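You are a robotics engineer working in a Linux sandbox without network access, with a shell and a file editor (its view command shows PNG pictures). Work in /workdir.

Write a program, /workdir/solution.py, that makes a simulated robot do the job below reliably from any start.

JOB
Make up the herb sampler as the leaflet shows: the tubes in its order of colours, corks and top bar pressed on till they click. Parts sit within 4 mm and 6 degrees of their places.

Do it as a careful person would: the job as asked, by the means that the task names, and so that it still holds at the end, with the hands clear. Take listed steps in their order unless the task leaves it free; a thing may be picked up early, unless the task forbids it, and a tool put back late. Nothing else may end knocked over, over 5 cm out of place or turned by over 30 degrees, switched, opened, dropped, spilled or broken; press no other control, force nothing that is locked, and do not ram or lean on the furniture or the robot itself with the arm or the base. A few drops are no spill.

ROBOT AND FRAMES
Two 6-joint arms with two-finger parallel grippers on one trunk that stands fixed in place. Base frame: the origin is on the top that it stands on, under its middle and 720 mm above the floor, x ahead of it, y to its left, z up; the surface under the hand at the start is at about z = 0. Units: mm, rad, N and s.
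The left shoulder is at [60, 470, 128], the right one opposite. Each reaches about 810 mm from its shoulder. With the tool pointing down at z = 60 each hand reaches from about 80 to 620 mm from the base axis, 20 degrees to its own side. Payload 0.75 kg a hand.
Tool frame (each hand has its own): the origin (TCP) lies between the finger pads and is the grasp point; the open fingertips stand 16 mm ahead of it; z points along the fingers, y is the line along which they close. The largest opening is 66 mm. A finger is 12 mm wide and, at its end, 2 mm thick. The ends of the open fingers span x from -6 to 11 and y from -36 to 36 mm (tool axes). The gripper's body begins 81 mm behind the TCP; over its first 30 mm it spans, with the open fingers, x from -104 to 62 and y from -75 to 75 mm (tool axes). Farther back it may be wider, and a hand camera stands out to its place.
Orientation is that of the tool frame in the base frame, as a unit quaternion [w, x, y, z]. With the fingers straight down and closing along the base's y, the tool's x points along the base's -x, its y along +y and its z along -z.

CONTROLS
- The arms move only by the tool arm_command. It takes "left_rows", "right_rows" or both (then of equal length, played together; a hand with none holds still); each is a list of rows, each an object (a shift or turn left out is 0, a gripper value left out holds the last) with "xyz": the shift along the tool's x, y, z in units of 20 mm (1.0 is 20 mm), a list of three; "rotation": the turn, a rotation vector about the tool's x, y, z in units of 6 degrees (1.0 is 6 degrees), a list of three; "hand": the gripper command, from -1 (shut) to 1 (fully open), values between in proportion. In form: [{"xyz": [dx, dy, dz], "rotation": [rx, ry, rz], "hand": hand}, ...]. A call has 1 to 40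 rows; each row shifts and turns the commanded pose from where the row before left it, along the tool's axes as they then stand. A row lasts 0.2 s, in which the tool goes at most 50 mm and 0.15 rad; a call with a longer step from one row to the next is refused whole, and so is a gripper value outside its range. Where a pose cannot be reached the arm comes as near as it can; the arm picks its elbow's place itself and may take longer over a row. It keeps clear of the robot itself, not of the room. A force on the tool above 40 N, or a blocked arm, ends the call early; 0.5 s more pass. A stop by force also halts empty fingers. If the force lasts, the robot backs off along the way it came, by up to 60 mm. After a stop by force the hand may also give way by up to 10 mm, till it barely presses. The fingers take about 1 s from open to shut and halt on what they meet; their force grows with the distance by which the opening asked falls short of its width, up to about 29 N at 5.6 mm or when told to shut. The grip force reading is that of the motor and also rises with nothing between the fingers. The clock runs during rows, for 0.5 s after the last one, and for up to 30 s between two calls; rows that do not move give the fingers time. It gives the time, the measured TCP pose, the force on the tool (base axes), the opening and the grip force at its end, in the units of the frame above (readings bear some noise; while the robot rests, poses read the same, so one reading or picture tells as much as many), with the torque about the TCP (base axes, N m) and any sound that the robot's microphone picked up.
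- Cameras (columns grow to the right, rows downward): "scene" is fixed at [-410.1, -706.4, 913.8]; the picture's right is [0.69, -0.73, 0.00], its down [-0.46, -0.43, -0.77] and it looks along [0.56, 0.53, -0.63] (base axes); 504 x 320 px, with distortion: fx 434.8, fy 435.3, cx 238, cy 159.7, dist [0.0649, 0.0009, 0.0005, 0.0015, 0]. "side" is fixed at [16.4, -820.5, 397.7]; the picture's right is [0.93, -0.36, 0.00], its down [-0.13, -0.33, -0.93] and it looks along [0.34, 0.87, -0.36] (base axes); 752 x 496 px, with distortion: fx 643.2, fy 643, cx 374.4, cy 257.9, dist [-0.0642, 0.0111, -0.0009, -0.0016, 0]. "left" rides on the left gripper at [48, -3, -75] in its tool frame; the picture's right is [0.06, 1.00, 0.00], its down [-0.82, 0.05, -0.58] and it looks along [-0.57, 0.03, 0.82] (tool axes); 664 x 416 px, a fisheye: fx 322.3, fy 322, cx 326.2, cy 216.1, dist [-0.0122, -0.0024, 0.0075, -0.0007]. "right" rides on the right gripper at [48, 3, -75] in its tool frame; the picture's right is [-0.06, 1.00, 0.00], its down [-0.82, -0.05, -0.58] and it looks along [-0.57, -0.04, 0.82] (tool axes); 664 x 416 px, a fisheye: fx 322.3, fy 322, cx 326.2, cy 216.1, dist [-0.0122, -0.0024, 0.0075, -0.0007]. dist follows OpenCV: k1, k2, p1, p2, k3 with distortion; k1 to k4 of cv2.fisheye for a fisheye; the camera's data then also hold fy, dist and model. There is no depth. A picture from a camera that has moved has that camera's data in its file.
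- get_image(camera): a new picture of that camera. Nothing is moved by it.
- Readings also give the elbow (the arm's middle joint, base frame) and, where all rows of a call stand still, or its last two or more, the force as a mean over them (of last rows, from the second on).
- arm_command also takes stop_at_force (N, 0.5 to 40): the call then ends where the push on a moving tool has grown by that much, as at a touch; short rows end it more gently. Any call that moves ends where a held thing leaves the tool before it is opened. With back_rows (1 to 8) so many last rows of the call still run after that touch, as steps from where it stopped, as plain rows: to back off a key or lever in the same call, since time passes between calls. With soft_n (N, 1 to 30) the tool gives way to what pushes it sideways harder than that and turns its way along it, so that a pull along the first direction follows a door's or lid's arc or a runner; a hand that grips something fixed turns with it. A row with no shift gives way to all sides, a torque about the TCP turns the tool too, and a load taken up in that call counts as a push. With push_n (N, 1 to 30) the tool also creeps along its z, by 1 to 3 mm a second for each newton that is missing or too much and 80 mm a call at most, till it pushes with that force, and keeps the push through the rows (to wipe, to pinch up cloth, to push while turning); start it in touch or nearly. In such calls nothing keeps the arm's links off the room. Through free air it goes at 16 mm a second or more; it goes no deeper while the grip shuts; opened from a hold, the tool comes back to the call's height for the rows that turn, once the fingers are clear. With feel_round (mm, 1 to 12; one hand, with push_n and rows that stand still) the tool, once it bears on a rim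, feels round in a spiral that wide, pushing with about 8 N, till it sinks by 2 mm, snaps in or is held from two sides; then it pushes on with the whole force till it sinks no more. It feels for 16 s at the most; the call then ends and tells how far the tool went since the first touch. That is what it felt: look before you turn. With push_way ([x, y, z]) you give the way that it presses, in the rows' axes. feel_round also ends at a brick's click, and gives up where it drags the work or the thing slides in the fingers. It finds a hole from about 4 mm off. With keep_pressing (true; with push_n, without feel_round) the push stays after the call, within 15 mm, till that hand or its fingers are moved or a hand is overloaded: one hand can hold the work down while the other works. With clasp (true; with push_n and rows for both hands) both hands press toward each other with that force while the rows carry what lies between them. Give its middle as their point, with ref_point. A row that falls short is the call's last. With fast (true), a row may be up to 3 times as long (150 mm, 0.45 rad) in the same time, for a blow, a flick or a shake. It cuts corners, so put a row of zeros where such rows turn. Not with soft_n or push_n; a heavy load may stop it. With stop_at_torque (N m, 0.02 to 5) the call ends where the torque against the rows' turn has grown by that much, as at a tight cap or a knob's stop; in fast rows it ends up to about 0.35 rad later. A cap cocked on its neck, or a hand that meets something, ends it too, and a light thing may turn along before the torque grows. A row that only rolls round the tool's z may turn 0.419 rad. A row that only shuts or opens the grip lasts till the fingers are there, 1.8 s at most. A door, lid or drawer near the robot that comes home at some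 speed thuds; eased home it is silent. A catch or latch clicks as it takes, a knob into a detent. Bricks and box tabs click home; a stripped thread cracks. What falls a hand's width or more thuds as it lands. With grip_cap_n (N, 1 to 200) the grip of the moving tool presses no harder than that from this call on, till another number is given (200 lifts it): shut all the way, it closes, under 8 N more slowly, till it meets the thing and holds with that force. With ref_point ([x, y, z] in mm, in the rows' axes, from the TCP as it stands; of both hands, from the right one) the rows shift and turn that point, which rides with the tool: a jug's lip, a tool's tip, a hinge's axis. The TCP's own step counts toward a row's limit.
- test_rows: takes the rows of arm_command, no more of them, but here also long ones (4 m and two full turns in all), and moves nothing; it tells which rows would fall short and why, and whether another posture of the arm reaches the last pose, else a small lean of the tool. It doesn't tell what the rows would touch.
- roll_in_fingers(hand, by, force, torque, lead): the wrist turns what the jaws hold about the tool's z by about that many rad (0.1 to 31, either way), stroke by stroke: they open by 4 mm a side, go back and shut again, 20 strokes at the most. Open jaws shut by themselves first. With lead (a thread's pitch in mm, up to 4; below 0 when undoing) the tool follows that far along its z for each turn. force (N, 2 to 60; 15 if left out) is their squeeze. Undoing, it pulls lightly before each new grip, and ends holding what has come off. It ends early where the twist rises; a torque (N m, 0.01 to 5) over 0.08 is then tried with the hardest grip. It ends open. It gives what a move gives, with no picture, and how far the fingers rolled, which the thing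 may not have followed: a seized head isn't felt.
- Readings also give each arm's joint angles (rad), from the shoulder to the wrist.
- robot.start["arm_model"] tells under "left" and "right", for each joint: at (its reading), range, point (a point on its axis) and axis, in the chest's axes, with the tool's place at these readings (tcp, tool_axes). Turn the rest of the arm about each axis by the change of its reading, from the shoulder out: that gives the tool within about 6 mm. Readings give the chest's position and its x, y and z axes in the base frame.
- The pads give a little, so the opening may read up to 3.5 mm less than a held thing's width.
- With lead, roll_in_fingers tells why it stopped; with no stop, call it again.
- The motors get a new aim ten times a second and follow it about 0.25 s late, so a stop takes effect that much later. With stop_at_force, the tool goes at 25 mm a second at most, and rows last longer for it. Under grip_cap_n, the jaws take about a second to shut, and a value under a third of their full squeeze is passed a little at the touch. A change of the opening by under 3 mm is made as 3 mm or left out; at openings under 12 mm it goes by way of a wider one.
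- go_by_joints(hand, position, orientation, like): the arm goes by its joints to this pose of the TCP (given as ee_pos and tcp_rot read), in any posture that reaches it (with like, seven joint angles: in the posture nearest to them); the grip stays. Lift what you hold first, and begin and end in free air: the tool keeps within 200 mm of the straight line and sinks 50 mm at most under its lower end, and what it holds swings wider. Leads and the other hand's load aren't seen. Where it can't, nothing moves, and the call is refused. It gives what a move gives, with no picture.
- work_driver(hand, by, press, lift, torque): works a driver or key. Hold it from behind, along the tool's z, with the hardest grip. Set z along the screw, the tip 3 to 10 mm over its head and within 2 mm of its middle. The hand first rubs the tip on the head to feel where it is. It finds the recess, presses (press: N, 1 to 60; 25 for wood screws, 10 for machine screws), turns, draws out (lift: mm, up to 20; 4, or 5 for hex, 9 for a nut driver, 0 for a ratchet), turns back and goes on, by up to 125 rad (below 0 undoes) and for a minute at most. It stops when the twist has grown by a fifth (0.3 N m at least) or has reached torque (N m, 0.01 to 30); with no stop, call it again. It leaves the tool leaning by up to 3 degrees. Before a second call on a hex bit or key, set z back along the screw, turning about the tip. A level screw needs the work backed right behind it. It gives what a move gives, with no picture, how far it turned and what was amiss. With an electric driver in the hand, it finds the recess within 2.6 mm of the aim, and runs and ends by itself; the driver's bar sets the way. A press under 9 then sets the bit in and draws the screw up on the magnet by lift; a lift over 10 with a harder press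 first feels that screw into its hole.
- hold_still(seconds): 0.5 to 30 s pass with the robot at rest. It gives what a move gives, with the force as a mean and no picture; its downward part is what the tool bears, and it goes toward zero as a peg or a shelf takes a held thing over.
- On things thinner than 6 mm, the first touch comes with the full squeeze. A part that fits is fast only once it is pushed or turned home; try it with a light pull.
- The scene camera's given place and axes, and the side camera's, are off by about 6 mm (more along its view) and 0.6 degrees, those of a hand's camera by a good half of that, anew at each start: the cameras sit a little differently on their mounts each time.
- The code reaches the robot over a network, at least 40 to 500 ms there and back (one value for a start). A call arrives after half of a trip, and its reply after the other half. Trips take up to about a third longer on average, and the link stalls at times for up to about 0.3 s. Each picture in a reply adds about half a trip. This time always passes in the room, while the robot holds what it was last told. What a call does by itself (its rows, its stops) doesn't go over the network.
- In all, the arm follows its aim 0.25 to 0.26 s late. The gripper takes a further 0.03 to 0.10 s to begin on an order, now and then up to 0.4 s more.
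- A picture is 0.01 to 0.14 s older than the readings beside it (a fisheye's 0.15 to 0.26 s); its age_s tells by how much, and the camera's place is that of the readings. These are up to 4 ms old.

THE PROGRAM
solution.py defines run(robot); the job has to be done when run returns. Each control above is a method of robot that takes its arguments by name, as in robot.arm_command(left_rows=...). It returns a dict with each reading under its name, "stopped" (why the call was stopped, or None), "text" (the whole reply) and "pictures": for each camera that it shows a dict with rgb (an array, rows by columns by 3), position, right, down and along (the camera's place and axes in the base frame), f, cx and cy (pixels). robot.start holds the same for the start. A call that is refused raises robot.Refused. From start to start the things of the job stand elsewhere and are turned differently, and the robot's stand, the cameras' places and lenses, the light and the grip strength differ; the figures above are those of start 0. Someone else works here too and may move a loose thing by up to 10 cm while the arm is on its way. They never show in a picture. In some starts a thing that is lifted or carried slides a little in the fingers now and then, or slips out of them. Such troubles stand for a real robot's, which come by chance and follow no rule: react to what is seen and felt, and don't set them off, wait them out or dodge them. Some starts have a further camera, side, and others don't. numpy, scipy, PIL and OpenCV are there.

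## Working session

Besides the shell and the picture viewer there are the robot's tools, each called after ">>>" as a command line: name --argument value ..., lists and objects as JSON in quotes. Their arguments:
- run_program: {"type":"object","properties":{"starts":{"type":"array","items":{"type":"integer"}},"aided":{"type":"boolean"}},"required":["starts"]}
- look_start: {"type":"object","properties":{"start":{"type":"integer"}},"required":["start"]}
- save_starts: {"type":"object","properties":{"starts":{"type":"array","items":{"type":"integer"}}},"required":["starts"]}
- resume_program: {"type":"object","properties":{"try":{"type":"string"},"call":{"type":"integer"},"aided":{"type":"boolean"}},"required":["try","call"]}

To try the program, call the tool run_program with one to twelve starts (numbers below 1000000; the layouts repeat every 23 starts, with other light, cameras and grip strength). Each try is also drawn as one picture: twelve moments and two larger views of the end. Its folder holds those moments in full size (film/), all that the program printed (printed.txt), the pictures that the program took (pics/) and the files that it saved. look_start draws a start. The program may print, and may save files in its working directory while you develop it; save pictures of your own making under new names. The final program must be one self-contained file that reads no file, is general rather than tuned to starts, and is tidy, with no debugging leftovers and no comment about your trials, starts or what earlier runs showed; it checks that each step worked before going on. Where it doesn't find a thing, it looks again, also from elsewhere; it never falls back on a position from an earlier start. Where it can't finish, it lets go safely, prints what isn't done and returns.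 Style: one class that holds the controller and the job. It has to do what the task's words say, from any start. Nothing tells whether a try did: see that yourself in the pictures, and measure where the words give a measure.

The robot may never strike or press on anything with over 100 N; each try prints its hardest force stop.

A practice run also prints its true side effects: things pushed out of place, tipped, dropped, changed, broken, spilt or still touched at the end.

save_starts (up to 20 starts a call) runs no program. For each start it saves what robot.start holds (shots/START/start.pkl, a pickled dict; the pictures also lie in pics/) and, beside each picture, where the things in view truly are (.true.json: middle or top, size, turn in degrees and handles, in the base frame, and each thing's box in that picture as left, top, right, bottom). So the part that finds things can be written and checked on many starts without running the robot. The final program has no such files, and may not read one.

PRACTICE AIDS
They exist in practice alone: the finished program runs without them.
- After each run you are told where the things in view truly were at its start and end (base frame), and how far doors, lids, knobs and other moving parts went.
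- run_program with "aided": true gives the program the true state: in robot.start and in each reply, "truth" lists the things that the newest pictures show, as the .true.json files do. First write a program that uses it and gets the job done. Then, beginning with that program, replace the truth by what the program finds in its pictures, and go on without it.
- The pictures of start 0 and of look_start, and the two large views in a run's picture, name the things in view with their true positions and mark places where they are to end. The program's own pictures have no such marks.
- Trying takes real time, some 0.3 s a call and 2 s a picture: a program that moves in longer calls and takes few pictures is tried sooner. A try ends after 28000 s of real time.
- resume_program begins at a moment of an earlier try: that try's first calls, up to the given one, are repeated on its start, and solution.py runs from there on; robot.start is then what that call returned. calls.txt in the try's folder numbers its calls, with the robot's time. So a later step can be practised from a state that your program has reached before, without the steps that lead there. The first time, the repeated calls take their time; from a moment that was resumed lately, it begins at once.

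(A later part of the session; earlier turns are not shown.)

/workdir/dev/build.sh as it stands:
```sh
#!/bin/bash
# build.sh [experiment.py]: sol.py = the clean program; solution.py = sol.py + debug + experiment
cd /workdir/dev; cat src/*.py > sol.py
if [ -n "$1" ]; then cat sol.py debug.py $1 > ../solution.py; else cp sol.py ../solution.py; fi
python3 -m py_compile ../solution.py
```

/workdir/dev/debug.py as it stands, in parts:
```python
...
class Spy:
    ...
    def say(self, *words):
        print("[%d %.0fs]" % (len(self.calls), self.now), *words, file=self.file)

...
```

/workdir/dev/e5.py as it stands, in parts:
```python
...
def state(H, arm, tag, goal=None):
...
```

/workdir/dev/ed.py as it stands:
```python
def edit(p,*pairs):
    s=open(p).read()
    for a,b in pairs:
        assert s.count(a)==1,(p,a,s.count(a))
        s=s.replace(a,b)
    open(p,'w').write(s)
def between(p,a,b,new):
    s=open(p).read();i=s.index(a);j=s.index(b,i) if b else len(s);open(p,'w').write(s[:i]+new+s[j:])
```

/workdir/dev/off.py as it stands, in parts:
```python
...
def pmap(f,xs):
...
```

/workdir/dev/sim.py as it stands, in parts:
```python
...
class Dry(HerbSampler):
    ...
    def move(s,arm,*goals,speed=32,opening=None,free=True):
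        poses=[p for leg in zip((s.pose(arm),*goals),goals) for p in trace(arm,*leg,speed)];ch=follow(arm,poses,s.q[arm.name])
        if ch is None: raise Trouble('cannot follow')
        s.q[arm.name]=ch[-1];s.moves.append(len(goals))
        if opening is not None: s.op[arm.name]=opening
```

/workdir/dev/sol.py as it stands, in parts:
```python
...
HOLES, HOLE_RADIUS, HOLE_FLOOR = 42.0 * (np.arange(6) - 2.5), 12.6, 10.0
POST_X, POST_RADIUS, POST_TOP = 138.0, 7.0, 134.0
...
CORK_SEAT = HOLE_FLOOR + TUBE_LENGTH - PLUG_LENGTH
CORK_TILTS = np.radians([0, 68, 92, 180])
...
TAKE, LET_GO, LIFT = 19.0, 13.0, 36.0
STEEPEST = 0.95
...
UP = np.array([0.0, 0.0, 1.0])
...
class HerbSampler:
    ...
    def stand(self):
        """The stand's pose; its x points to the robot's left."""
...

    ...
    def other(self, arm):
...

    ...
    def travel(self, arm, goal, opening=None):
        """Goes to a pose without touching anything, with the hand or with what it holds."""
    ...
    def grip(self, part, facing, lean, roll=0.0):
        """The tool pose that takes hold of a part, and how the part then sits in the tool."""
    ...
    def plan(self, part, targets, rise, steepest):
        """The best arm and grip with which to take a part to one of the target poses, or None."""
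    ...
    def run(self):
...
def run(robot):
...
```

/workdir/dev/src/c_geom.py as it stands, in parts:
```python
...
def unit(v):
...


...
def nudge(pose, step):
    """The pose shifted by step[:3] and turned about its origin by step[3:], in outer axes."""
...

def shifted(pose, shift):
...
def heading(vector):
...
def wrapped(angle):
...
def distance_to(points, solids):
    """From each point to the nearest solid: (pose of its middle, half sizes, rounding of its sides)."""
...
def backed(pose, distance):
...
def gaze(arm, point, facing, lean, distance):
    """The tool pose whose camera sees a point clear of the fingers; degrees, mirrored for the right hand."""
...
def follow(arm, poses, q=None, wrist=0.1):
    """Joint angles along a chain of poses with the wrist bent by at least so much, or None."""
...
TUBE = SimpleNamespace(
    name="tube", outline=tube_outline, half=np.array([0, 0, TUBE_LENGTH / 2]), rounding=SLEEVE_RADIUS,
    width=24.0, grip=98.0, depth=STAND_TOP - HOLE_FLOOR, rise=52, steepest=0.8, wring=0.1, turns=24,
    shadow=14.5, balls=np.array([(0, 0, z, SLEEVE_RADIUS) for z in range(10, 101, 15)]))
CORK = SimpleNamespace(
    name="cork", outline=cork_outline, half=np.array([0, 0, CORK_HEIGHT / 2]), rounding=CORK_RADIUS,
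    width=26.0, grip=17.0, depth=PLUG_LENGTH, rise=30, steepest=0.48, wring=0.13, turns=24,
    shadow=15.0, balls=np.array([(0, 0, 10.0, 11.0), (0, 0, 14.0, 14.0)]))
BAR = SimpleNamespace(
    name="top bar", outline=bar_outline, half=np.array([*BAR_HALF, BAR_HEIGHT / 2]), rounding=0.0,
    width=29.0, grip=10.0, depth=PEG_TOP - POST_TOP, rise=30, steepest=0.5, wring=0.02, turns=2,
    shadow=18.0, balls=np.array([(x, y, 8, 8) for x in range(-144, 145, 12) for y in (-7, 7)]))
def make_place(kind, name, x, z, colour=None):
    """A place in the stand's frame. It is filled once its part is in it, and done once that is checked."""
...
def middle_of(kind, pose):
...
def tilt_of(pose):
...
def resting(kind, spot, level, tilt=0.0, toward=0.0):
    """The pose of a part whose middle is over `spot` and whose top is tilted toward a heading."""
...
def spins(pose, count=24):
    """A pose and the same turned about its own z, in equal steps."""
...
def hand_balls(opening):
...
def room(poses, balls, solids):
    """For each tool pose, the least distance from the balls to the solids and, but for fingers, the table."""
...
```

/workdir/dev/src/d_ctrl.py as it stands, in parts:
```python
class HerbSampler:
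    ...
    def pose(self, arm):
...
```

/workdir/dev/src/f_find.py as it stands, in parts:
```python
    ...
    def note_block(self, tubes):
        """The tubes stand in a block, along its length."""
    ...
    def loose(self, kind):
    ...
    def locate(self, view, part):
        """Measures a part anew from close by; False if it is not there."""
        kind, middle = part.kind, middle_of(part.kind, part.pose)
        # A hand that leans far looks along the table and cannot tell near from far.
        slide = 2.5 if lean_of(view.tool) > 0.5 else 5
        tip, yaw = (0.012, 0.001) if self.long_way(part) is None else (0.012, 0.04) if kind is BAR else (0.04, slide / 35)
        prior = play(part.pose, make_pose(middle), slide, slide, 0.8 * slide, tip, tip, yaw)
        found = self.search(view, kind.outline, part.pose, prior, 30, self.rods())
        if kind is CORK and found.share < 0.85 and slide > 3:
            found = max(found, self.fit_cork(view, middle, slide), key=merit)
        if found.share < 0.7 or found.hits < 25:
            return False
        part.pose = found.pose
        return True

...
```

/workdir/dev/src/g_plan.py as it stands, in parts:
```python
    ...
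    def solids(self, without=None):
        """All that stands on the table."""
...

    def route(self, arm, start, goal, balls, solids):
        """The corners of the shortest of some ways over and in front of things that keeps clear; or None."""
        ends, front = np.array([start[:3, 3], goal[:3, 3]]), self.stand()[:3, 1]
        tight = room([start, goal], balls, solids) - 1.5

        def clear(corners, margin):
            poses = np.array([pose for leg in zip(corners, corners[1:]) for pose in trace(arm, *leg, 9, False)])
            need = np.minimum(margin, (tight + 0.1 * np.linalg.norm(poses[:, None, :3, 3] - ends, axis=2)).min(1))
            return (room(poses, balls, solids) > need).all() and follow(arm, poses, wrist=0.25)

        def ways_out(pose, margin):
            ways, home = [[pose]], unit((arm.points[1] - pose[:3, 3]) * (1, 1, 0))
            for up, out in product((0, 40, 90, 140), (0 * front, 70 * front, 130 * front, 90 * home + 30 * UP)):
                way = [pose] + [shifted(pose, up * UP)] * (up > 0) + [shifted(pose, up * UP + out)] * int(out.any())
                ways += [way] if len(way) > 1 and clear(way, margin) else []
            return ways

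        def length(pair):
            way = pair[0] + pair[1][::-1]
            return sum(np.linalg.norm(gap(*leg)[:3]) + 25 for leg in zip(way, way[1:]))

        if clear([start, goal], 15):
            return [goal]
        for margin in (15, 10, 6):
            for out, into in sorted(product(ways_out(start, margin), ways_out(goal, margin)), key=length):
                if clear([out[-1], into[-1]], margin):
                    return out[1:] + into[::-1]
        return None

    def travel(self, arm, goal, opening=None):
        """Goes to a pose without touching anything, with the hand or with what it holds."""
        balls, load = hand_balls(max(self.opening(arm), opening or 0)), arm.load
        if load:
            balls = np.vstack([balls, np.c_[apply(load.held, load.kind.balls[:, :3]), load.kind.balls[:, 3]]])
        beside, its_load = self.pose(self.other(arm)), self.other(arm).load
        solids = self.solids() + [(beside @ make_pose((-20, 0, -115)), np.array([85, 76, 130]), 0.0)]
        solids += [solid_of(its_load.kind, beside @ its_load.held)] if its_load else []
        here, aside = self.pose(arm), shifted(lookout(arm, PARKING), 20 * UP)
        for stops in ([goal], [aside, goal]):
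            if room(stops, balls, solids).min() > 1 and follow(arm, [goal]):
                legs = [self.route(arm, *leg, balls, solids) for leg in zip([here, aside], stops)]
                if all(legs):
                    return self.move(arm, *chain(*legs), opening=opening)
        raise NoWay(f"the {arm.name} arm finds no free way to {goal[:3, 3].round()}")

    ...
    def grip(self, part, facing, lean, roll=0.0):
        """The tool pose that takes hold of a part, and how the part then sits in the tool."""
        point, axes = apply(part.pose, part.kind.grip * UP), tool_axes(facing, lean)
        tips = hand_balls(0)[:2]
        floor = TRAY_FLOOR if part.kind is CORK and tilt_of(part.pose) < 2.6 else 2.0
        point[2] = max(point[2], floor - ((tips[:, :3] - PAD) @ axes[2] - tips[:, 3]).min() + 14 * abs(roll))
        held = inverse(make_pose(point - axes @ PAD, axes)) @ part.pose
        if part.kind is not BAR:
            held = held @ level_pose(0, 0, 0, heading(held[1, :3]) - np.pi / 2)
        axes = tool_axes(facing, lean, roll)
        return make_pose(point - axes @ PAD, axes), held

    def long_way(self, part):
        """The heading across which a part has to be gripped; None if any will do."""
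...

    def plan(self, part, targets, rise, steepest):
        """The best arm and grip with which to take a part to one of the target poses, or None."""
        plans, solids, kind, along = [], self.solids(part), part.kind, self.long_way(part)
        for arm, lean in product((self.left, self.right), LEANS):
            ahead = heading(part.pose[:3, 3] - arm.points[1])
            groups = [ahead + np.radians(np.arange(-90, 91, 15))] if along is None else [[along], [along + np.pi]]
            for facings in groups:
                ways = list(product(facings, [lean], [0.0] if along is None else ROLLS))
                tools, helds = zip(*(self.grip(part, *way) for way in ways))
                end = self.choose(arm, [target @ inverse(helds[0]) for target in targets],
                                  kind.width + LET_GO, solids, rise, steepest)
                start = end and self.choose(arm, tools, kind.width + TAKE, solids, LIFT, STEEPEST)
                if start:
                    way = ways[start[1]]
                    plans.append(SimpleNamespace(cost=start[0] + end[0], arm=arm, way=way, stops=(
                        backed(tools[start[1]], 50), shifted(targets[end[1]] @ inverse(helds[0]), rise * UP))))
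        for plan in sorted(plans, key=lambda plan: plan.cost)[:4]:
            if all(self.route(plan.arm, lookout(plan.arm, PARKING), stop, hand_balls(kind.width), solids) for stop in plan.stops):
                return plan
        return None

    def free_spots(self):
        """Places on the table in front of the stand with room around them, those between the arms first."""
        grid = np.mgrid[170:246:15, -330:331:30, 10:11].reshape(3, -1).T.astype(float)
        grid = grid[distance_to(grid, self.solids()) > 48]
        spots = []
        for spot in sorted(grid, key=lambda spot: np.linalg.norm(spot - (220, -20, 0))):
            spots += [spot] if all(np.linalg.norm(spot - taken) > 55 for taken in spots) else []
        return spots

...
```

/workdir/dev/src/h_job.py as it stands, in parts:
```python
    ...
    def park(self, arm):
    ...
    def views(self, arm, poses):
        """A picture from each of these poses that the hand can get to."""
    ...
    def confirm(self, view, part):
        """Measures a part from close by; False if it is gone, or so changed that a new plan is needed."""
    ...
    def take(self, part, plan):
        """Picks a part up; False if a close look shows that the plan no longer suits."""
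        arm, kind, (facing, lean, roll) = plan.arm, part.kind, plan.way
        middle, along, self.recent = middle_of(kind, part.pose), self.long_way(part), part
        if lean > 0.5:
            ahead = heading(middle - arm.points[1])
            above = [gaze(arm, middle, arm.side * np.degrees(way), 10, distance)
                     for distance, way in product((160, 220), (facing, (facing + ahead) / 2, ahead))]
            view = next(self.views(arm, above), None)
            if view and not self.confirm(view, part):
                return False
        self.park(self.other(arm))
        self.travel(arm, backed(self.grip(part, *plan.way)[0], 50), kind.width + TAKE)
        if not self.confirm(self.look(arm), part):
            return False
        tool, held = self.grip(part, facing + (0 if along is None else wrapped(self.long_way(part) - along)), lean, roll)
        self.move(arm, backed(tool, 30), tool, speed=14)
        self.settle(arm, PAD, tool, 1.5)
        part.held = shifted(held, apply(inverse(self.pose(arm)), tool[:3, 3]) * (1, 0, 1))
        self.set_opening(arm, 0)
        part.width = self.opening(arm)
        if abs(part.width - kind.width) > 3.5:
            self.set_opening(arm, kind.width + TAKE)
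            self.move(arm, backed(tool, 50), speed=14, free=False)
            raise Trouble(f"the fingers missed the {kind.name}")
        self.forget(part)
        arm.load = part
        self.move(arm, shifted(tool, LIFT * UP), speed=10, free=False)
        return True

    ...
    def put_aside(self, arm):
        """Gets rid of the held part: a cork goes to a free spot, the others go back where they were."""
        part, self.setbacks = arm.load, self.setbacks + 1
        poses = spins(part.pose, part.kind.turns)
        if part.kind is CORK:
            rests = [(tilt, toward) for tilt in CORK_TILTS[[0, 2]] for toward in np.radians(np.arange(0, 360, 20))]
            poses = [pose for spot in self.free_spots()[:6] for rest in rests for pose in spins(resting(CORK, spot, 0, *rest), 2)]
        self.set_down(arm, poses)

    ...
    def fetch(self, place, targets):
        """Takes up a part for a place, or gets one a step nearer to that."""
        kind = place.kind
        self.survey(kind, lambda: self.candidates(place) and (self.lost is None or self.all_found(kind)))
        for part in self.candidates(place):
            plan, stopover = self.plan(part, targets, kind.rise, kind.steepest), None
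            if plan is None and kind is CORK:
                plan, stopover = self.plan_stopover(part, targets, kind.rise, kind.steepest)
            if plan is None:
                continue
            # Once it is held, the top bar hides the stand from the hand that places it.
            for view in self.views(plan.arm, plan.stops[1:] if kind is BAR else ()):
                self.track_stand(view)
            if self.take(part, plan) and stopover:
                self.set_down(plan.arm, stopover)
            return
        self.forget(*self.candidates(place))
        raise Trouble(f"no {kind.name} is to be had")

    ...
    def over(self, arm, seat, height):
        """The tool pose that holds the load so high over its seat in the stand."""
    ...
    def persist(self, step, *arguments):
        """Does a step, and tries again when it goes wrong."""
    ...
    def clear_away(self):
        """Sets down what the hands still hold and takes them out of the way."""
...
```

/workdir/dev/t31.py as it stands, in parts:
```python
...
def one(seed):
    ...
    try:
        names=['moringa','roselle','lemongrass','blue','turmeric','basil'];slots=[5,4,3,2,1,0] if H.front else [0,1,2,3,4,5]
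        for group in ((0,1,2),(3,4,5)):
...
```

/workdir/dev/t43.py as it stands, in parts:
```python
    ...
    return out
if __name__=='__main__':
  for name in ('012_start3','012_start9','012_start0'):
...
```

```bash
cd /workdir/dev; rm -f /tmp/a.png; python3 show.py 4 1.6 021_start8:376,382,388:200,40,460,240 021_start1:432,440,522:200,40,460,240 021_start11:397:200,40,460,240 021_start7:378:200,40,460,240
```

```text
(no output)
```

View /tmp/a.png

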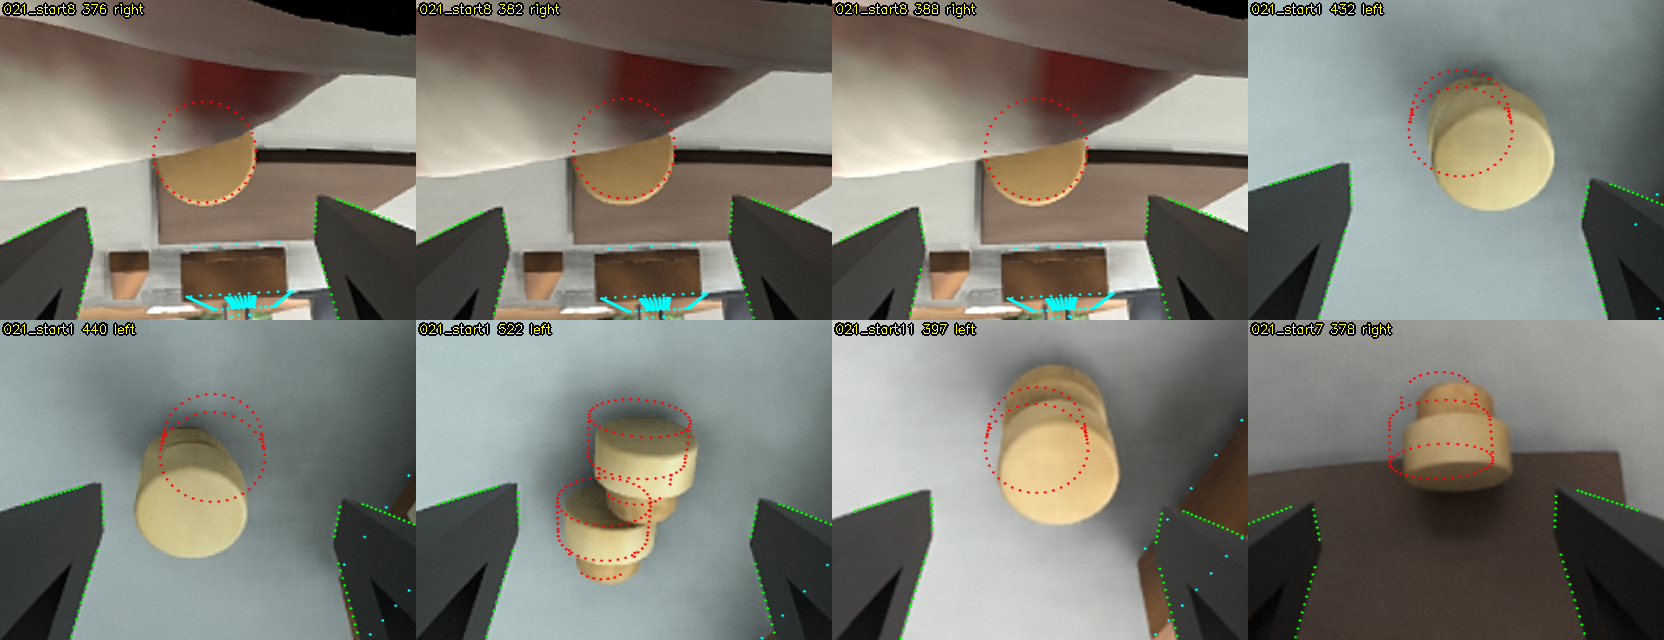

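```bash
cd /workdir/dev; python3 - <<'E'
from ed import *
between('src/h_job.py','        if lean > 0.5:\n','        tool, held = self.grip','''        ahead = heading(middle - arm.points[1])
        # A hand that leans far sees badly, so it first looks from above.
        above = [gaze(arm, middle, arm.side * np.degrees(way), 10, distance) for distance, way
                 in product((160, 220), (facing, ahead + wrapped(facing - ahead) / 2, ahead)) if lean > 0.5]
        view = next(self.views(arm, above), None)
        if view and not self.confirm(view, part):
            return False
        self.park(self.other(arm))
        self.travel(arm, backed(self.grip(part, *plan.way)[0], 50), kind.width + TAKE)
        if view:
            self.locate(self.look(arm), part)
        elif not self.confirm(self.look(arm), part):
            return False
''')
edit('src/f_find.py',("        # A hand that leans far looks along the table and cannot tell near from far.\n",""))
E
./build.sh none.py; cat > t52.py <<'E'
"""the whole job without the robot, on true layouts with jitter"""
from sim import *
import time,sys
class Run2(Dry):
    out=None
    def look(s,arm): return SimpleNamespace(arm=arm)
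    def track_stand(s,*a): return True
    def locate(s,v,p): return True
    def check_load(s,*a): return True
    def survey(s,*a): pass
    def settle(s,*a): pass
    def ease(s,arm,point,goal): s.move(arm,goal)
    def enter(s,arm,mouth): s.move(arm,s.over(arm,mouth,-9));return True
    def lower(s,arm,most): s.move(arm,shifted(s.pose(arm),-7*UP))
    def press(s,*a): s.clicked=True
    def anchor(s,a): s.out.append('ANCHOR')
    def measure(s,v,place): return s.stand()@place.seat
    def set_opening(s,arm,o): s.op[arm.name]=o or s.recent.kind.width
    def belongs(s,c): return [p for p in s.places if p.colour==c][0]
    def take(s,part,plan):
        if plan.cost>25 or tilt_of(part.pose)>.5: s.out.append('%s%s%d!%d'%(part.kind.name[0],plan.arm.name[0].upper(),round(np.degrees(plan.way[1])),plan.cost))
        return super().take(part,plan)
    def set_down(s,arm,poses): s.out.append('s' if len(poses)>2 else 'y');super().set_down(arm,poses)
    def put_aside(s,arm): s.out.append('ASIDE');super().put_aside(arm)
    def put(s,place):
        try: super().put(place)
        except Trouble as t: s.out.append('<%s>'%t);raise
def one(seed):
    H=Run2(seed%23,seed);H.out=[];t0=time.time();H.stand_lost=False
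    if seed>=100:
        rng=np.random.default_rng(seed);H.state[24:]+=rng.normal(size=3)*(8,8,.03)
    names=['moringa','roselle','lemongrass','blue','turmeric','basil'];holes=HOLES[::-1] if H.front else HOLES
    for p in H.loose(TUBE): p.colour=p.name
    H.note_block(H.loose(TUBE))
    row=[make_place(TUBE,'t',holes[k],HOLE_FLOOR,names[k]) for k in range(6)]
    H.places=[p for st in (row[:3],row[3:]) for p in sorted(st,key=lambda p:p.seat[0,3])]+[make_place(CORK,'c',x,CORK_SEAT) for x in HOLES[[2,1,0,3,4,5]]]+[make_place(BAR,'b',0,POST_TOP)]
    try:
        for place in H.places: H.persist(H.put,place)
        H.clear_away()
    except Trouble as e: H.out.append('FAILED')
    return '%d %.0fs '%(seed,time.time()-t0)+' '.join(H.out)[:260]
if __name__=='__main__': print('\n'.join(pmap(one,[int(a) for a in sys.argv[1:]] or range(23))))
E
sed -i "s/raise Trouble('cannot follow')/raise NoWay('cannot follow')/" sim.py; time python3 t52.py
```

```text
0 14s cR-42!23 s
1 18s s s cR26!1 y cR-42!28 s
2 17s s cR-42!26 s
3 14s cR-22!11 s
4 262s cR10!6 y cR18!4 y cR0!12 y cR18!12 y cR0!12 y cR18!12 y cR0!12 y cR18!12 y cR0!12 y cR18!12 y cR0!12 y cR18!12 y cR0!12 y cR18!12 y <no cork can be brought to its place> ANCHOR ANCHOR cR0!15 y cR18!14 y cR0!13 y cR18!15 y cR0!13 y cR18!12 y cR0!14 y cR18!14 y 
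5 32s cR50!23 s cR-10!9 y cR-42!49 s cR10!6 y cR-42!23 s cR-22!11 s
6 28s cR26!52 s cR42!24 s cR42!19 s
7 19s cR50!12 s
8 20s s cR50!14 s
9 21s s s
10 27s cR26!3 y cR-42!30 s
11 28s s cR42!27 s
12 30s cR10!2 y cR-42!23 s cR-42!22 s
13 20s cR-42!24
14 23s s
15 22s cR50!23 s cR-22!11 s
16 19s cR50!22 s
17 48s cR10!6 y cR-42!22 s cR-42!24 s <no cork is to be had> ANCHOR ANCHOR <no cork is to be had> ANCHOR ANCHOR <no cork is to be had> ANCHOR ANCHOR <no cork is to be had> ANCHOR ANCHOR <no cork is to be had> ANCHOR ANCHOR <no cork is to be had> ANCHOR ANCHOR <no cor
18 37s cR-42!26 s cR50!39 s
19 23s cR50!25 s cR50!14 s
20 27s cR10!1 y cR-42!22 s cR50!12 s
21 23s cR50!11 s
22 25s cR-22!12 s cR-42!24 s
real	6m42.890s
user	13m3.638s
sys	0m0.202s
```

```bash
cd /workdir/dev; python3 - <<'E'
from ed import *
between('src/g_plan.py','    def free_spots(',None,'''    def free_spots(self, without=None):
        """Places on the table in front of the stand with room around them, those between the arms first."""
        grid = np.mgrid[170:291:15, -330:331:30, 10:11].reshape(3, -1).T.astype(float)
        grid = grid[distance_to(grid, self.solids(without)) > 48]
        spots = []
        for spot in sorted(grid, key=lambda spot: np.linalg.norm(spot - (220, -20, 0)) + 300 * (spot[0] > 250)):
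            spots += [spot] if all(np.linalg.norm(spot - taken) > 55 for taken in spots) else []
        return spots

    def plan_stopover(self, cork, targets):
        """A plan to set a cork down so that it can go on from there, and the poses to set it in.

        It is stood up where the hand for its place can get it; failing that, it is first laid the handy way round.
        """
        def plan_from(pose, *ends):
            return self.plan(SimpleNamespace(kind=CORK, pose=pose), *ends, without=cork)

        spots, onward = self.free_spots(cork), []
        for spot in spots:
            standing = spins(resting(CORK, spot, 0))
            if len(onward) < 4 and plan_from(standing[0], targets, CORK.rise, CORK.steepest):
                onward.append(standing)
                plan = self.plan(cork, standing, LIFT, STEEPEST, cork)
                if plan:
                    return plan, standing
        for spot, toward in product(spots[:8], np.radians(np.arange(0, 360, 45))):
            lying = spins(resting(CORK, spot, 0, CORK_TILTS[2], toward))
            plan = self.plan(cork, lying, LIFT, STEEPEST, cork)
            if plan and any(plan_from(lying[0], standing, LIFT, STEEPEST) for standing in onward):
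                return plan, lying
        return None, None

''')
edit('src/g_plan.py',
("def plan(self, part, targets, rise, steepest):","def plan(self, part, targets, rise, steepest, without):"),
("[], self.solids(part), part.kind, self.long_way(part)","[], self.solids(without), part.kind, self.long_way(part)"),
("""            groups = [ahead + np.radians(np.arange(-90, 91, 15))] if along is None else [[along], [along + np.pi]]
""","""            ways_round = (0, 180, 90, 270) if kind is CORK else (0, 180)
            groups = [ahead + np.radians(np.arange(-90, 91, 15))] if along is None else along + np.radians(ways_round)[:, None]
"""),
("""        tips = hand_balls(0)[:2]
""","""        point -= (point - middle_of(part.kind, part.pose)) @ axes[:, 1] * axes[:, 1]
        tips = hand_balls(0)[:2]
"""))
edit('src/h_job.py',("self.plan(part, targets, kind.rise, kind.steepest), None","self.plan(part, targets, kind.rise, kind.steepest, part), None"),
("self.plan_stopover(part, targets, kind.rise, kind.steepest)","self.plan_stopover(part, targets)"),
("        if abs(part.width - kind.width) > 3.5:","        if not -5.5 < part.width - kind.width < 3.5:"),
("""            rests = [(tilt, toward) for tilt in CORK_TILTS[[0, 2]] for toward in np.radians(np.arange(0, 360, 20))]
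            poses = [pose for spot in self.free_spots()[:6] for rest in rests for pose in spins(resting(CORK, spot, 0, *rest), 2)]
""","""            rests = [(0, 0), *product(CORK_TILTS[2:3], np.radians(np.arange(0, 360, 45)))]
            poses = [pose for spot in self.free_spots()[:6] for rest in rests for pose in spins(resting(CORK, spot, 0, *rest))]
"""))
edit('t52.py',("'s' if len(poses)>2 else 'y'","'s' if tilt_of(poses[0])<.5 else 'y'"),("        for place in H.places: H.persist(H.put,place)","""        for place in H.places:
            for k in range(2):
                try: H.clicked=False;H.put(place);break
                except Trouble:
                    if k: raise"""),("    def take(s,part,plan):\n","    def take(s,part,plan):\n        assert len(s.out)<40,s.out\n"))
E
./build.sh none.py; time python3 t52.py 4 17 5 6 40 63 86 27
```

```text
4 43s cR10!19 y cL50!26 <the right arm finds no free way to [ 290. -370.  240.]> cL50!26 <the right arm finds no free way to [ 290. -370.  240.]> FAILED
17 35s cR-10!8 y cL50!30 s cR10!3 y cL50!30 s cR-42!24 s
5 61s cR42!13 y cL50!22 s cR0!5 y cL50!35 s cR0!4 y cL50!35 s cR-22!11 s
6 32s cR26!52 s cR42!24 s cR42!19 s
40 23s cR50!33 s cR-42!35 s cR50!25 s
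63 30s cR-10!7 y cL50!30 s cR-42!41 s cR50!36 s
86 33s cR26!9 y cL50!30 s cR-42!38 s cR50!23 s
27 110s cR18!26 y <the cork cannot be brought to its place> ASIDE s cR10!12 y cL50!28 s
real	3m57.142s
user	6m4.809s
sys	0m0.205s
```

```bash
cd /workdir/dev; python3 - <<'E'
from ed import *
between('src/g_plan.py','        for spot, toward in product(spots[:8]','        return None, None','''        for spot in spots[:8]:
            options = []
            for toward in np.radians(np.arange(0, 360, 45)):
                lying = spins(resting(CORK, spot, 0, CORK_TILTS[2], toward))
                plan = self.plan(cork, lying, LIFT, STEEPEST, cork)
                then = plan and next(filter(None, (plan_from(lying[0], each, LIFT, STEEPEST) for each in onward)), None)
                options += [(plan.cost + then.cost, plan, lying)] if then else []
            if options:
                return min(options, key=lambda option: option[0])[1:]
''')
between('src/g_plan.py','        def ways_out(','        def length','''        def ways_out(pose, margin, chance):
            home = unit((arm.points[1] - pose[:3, 3]) * (1, 1, 0))
            ways = [[pose] + [shifted(pose, up * UP)] * (up > 0) + [shifted(pose, up * UP + out)] * int(out.any())
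                    for up, out in product((0, 40, 90, 140), (0 * front, 70 * front, 130 * front, 90 * home + 30 * UP))]
            for way in self.random.choice(len(ways), chance):
                step = self.random.normal((0, 0, 60, 0, 0, 0), (70, 70, 50, 0.3, 0.3, 0.6))
                ways.append(ways[way][:2] + [nudge(ways[way][:2][-1], step)])
            return [way for way in ways if len(way) == 1 or clear(way, margin)]

''')
edit('src/g_plan.py',("""        for margin in (15, 10, 6):
            for out, into in sorted(product(ways_out(start, margin), ways_out(goal, margin)), key=length):
""","""        for margin, chance in ((15, 0), (10, 0), (6, 0), (6, 150))[:4 if thorough else 3]:
            for out, into in sorted(product(ways_out(start, margin, chance), ways_out(goal, margin, chance)), key=length)[:600]:
"""),("def route(self, arm, start, goal, balls, solids):","def route(self, arm, start, goal, balls, solids, thorough=False):"),
("""        for stops in ([goal], [aside, goal]):
            if room(stops, balls, solids).min() > 1 and follow(arm, [goal]):
                legs = [self.route(arm, *leg, balls, solids) for leg""","""        for thorough, stops in product((False, True), ([goal], [aside, goal])):
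            if room(stops, balls, solids).min() > 1 and follow(arm, [goal], wrist=0.25):
                legs = [self.route(arm, *leg, balls, solids, thorough) for leg"""))
E
./build.sh none.py; time python3 t52.py 4 27 ; python3 -c "
import cProfile,pstats,t52
cProfile.run('print(t52.one(5))','/tmp/p');pstats.Stats('/tmp/p').sort_stats('cumtime').print_stats(22)" | cut -c1-130 | grep -v '^$' | tail -24
```

```text
4 71s cR10!12 y cL50!26 s
27 132s cR18!26 y cL50!26 s
   List reduced from 346 to 22 due to restriction <22>
   ncalls  tottime  percall  cumtime  percall filename:lineno(function)
        1    0.000    0.000  127.326  127.326 {built-in method builtins.exec}
        1    0.000    0.000  127.326  127.326 <string>:1(<module>)
        1    0.000    0.000  127.325  127.325 /workdir/dev/t52.py:29(one)
       13    0.000    0.000  127.243    9.788 /workdir/dev/t52.py:26(put)
       13    0.001    0.000  127.242    9.788 /workdir/dev/sol.py:1600(put)
       13    0.003    0.000  126.355    9.720 /workdir/dev/sol.py:1496(bring)
       20    0.001    0.000  116.574    5.829 /workdir/dev/sol.py:1477(fetch)
      214    1.512    0.007  104.008    0.486 /workdir/dev/sol.py:1211(plan)
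        7    0.003    0.000   94.834   13.548 /workdir/dev/sol.py:1242(plan_stopover)
    19762    1.765    0.000   61.124    0.003 /workdir/dev/sol.py:1175(choose)
     5410    0.506    0.000   53.517    0.010 /workdir/dev/sol.py:230(follow)
    40033    1.194    0.000   51.944    0.001 /workdir/dev/sol.py:245(solve_joints)
      137    0.004    0.000   50.865    0.371 /workdir/dev/sol.py:1247(plan_from)
      209    0.010    0.000   40.951    0.196 /workdir/dev/sol.py:1128(route)
     1982    0.093    0.000   37.652    0.019 /workdir/dev/sol.py:1133(clear)
       49    0.000    0.000   37.066    0.756 {built-in method builtins.next}
      140    0.000    0.000   35.624    0.254 /workdir/dev/sol.py:1263(<genexpr>)
   119125    8.963    0.000   28.772    0.000 /workdir/dev/sol.py:177(forward)
     6393    0.404    0.000   27.761    0.004 /workdir/dev/sol.py:550(room)
      102    0.031    0.000   27.298    0.268 /workdir/dev/sol.py:1138(ways_out)
     6400    8.496    0.001   27.230    0.004 /workdir/dev/sol.py:163(distance_to)
       63    0.005    0.000   21.686    0.344 /workdir/dev/sol.py:1159(travel)
real	2m13.714s
user	3m18.935s
sys	0m0.296s
```

```bash
cd /workdir; ls dev/src; wc -l dev/src/*.py solution.py; ls runs | tail -20
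```

```text
a_head.py
b_const.py
c_geom.py
d_ctrl.py
e_see.py
f_find.py
g_plan.py
h_job.py
z_end.py
    15 dev/src/a_head.py
    71 dev/src/b_const.py
   470 dev/src/c_geom.py
   182 dev/src/d_ctrl.py
   172 dev/src/e_see.py
   207 dev/src/f_find.py
   151 dev/src/g_plan.py
   400 dev/src/h_job.py
     3 dev/src/z_end.py
  1876 solution.py
  3547 total
016_start0
016_start1
016_start3
016_start9
017_start3
018_start3
019_start3
020_start3
021_start0
021_start1
021_start10
021_start11
021_start12
021_start13
021_start2
021_start4
021_start5
021_start6
021_start7
021_start8
```

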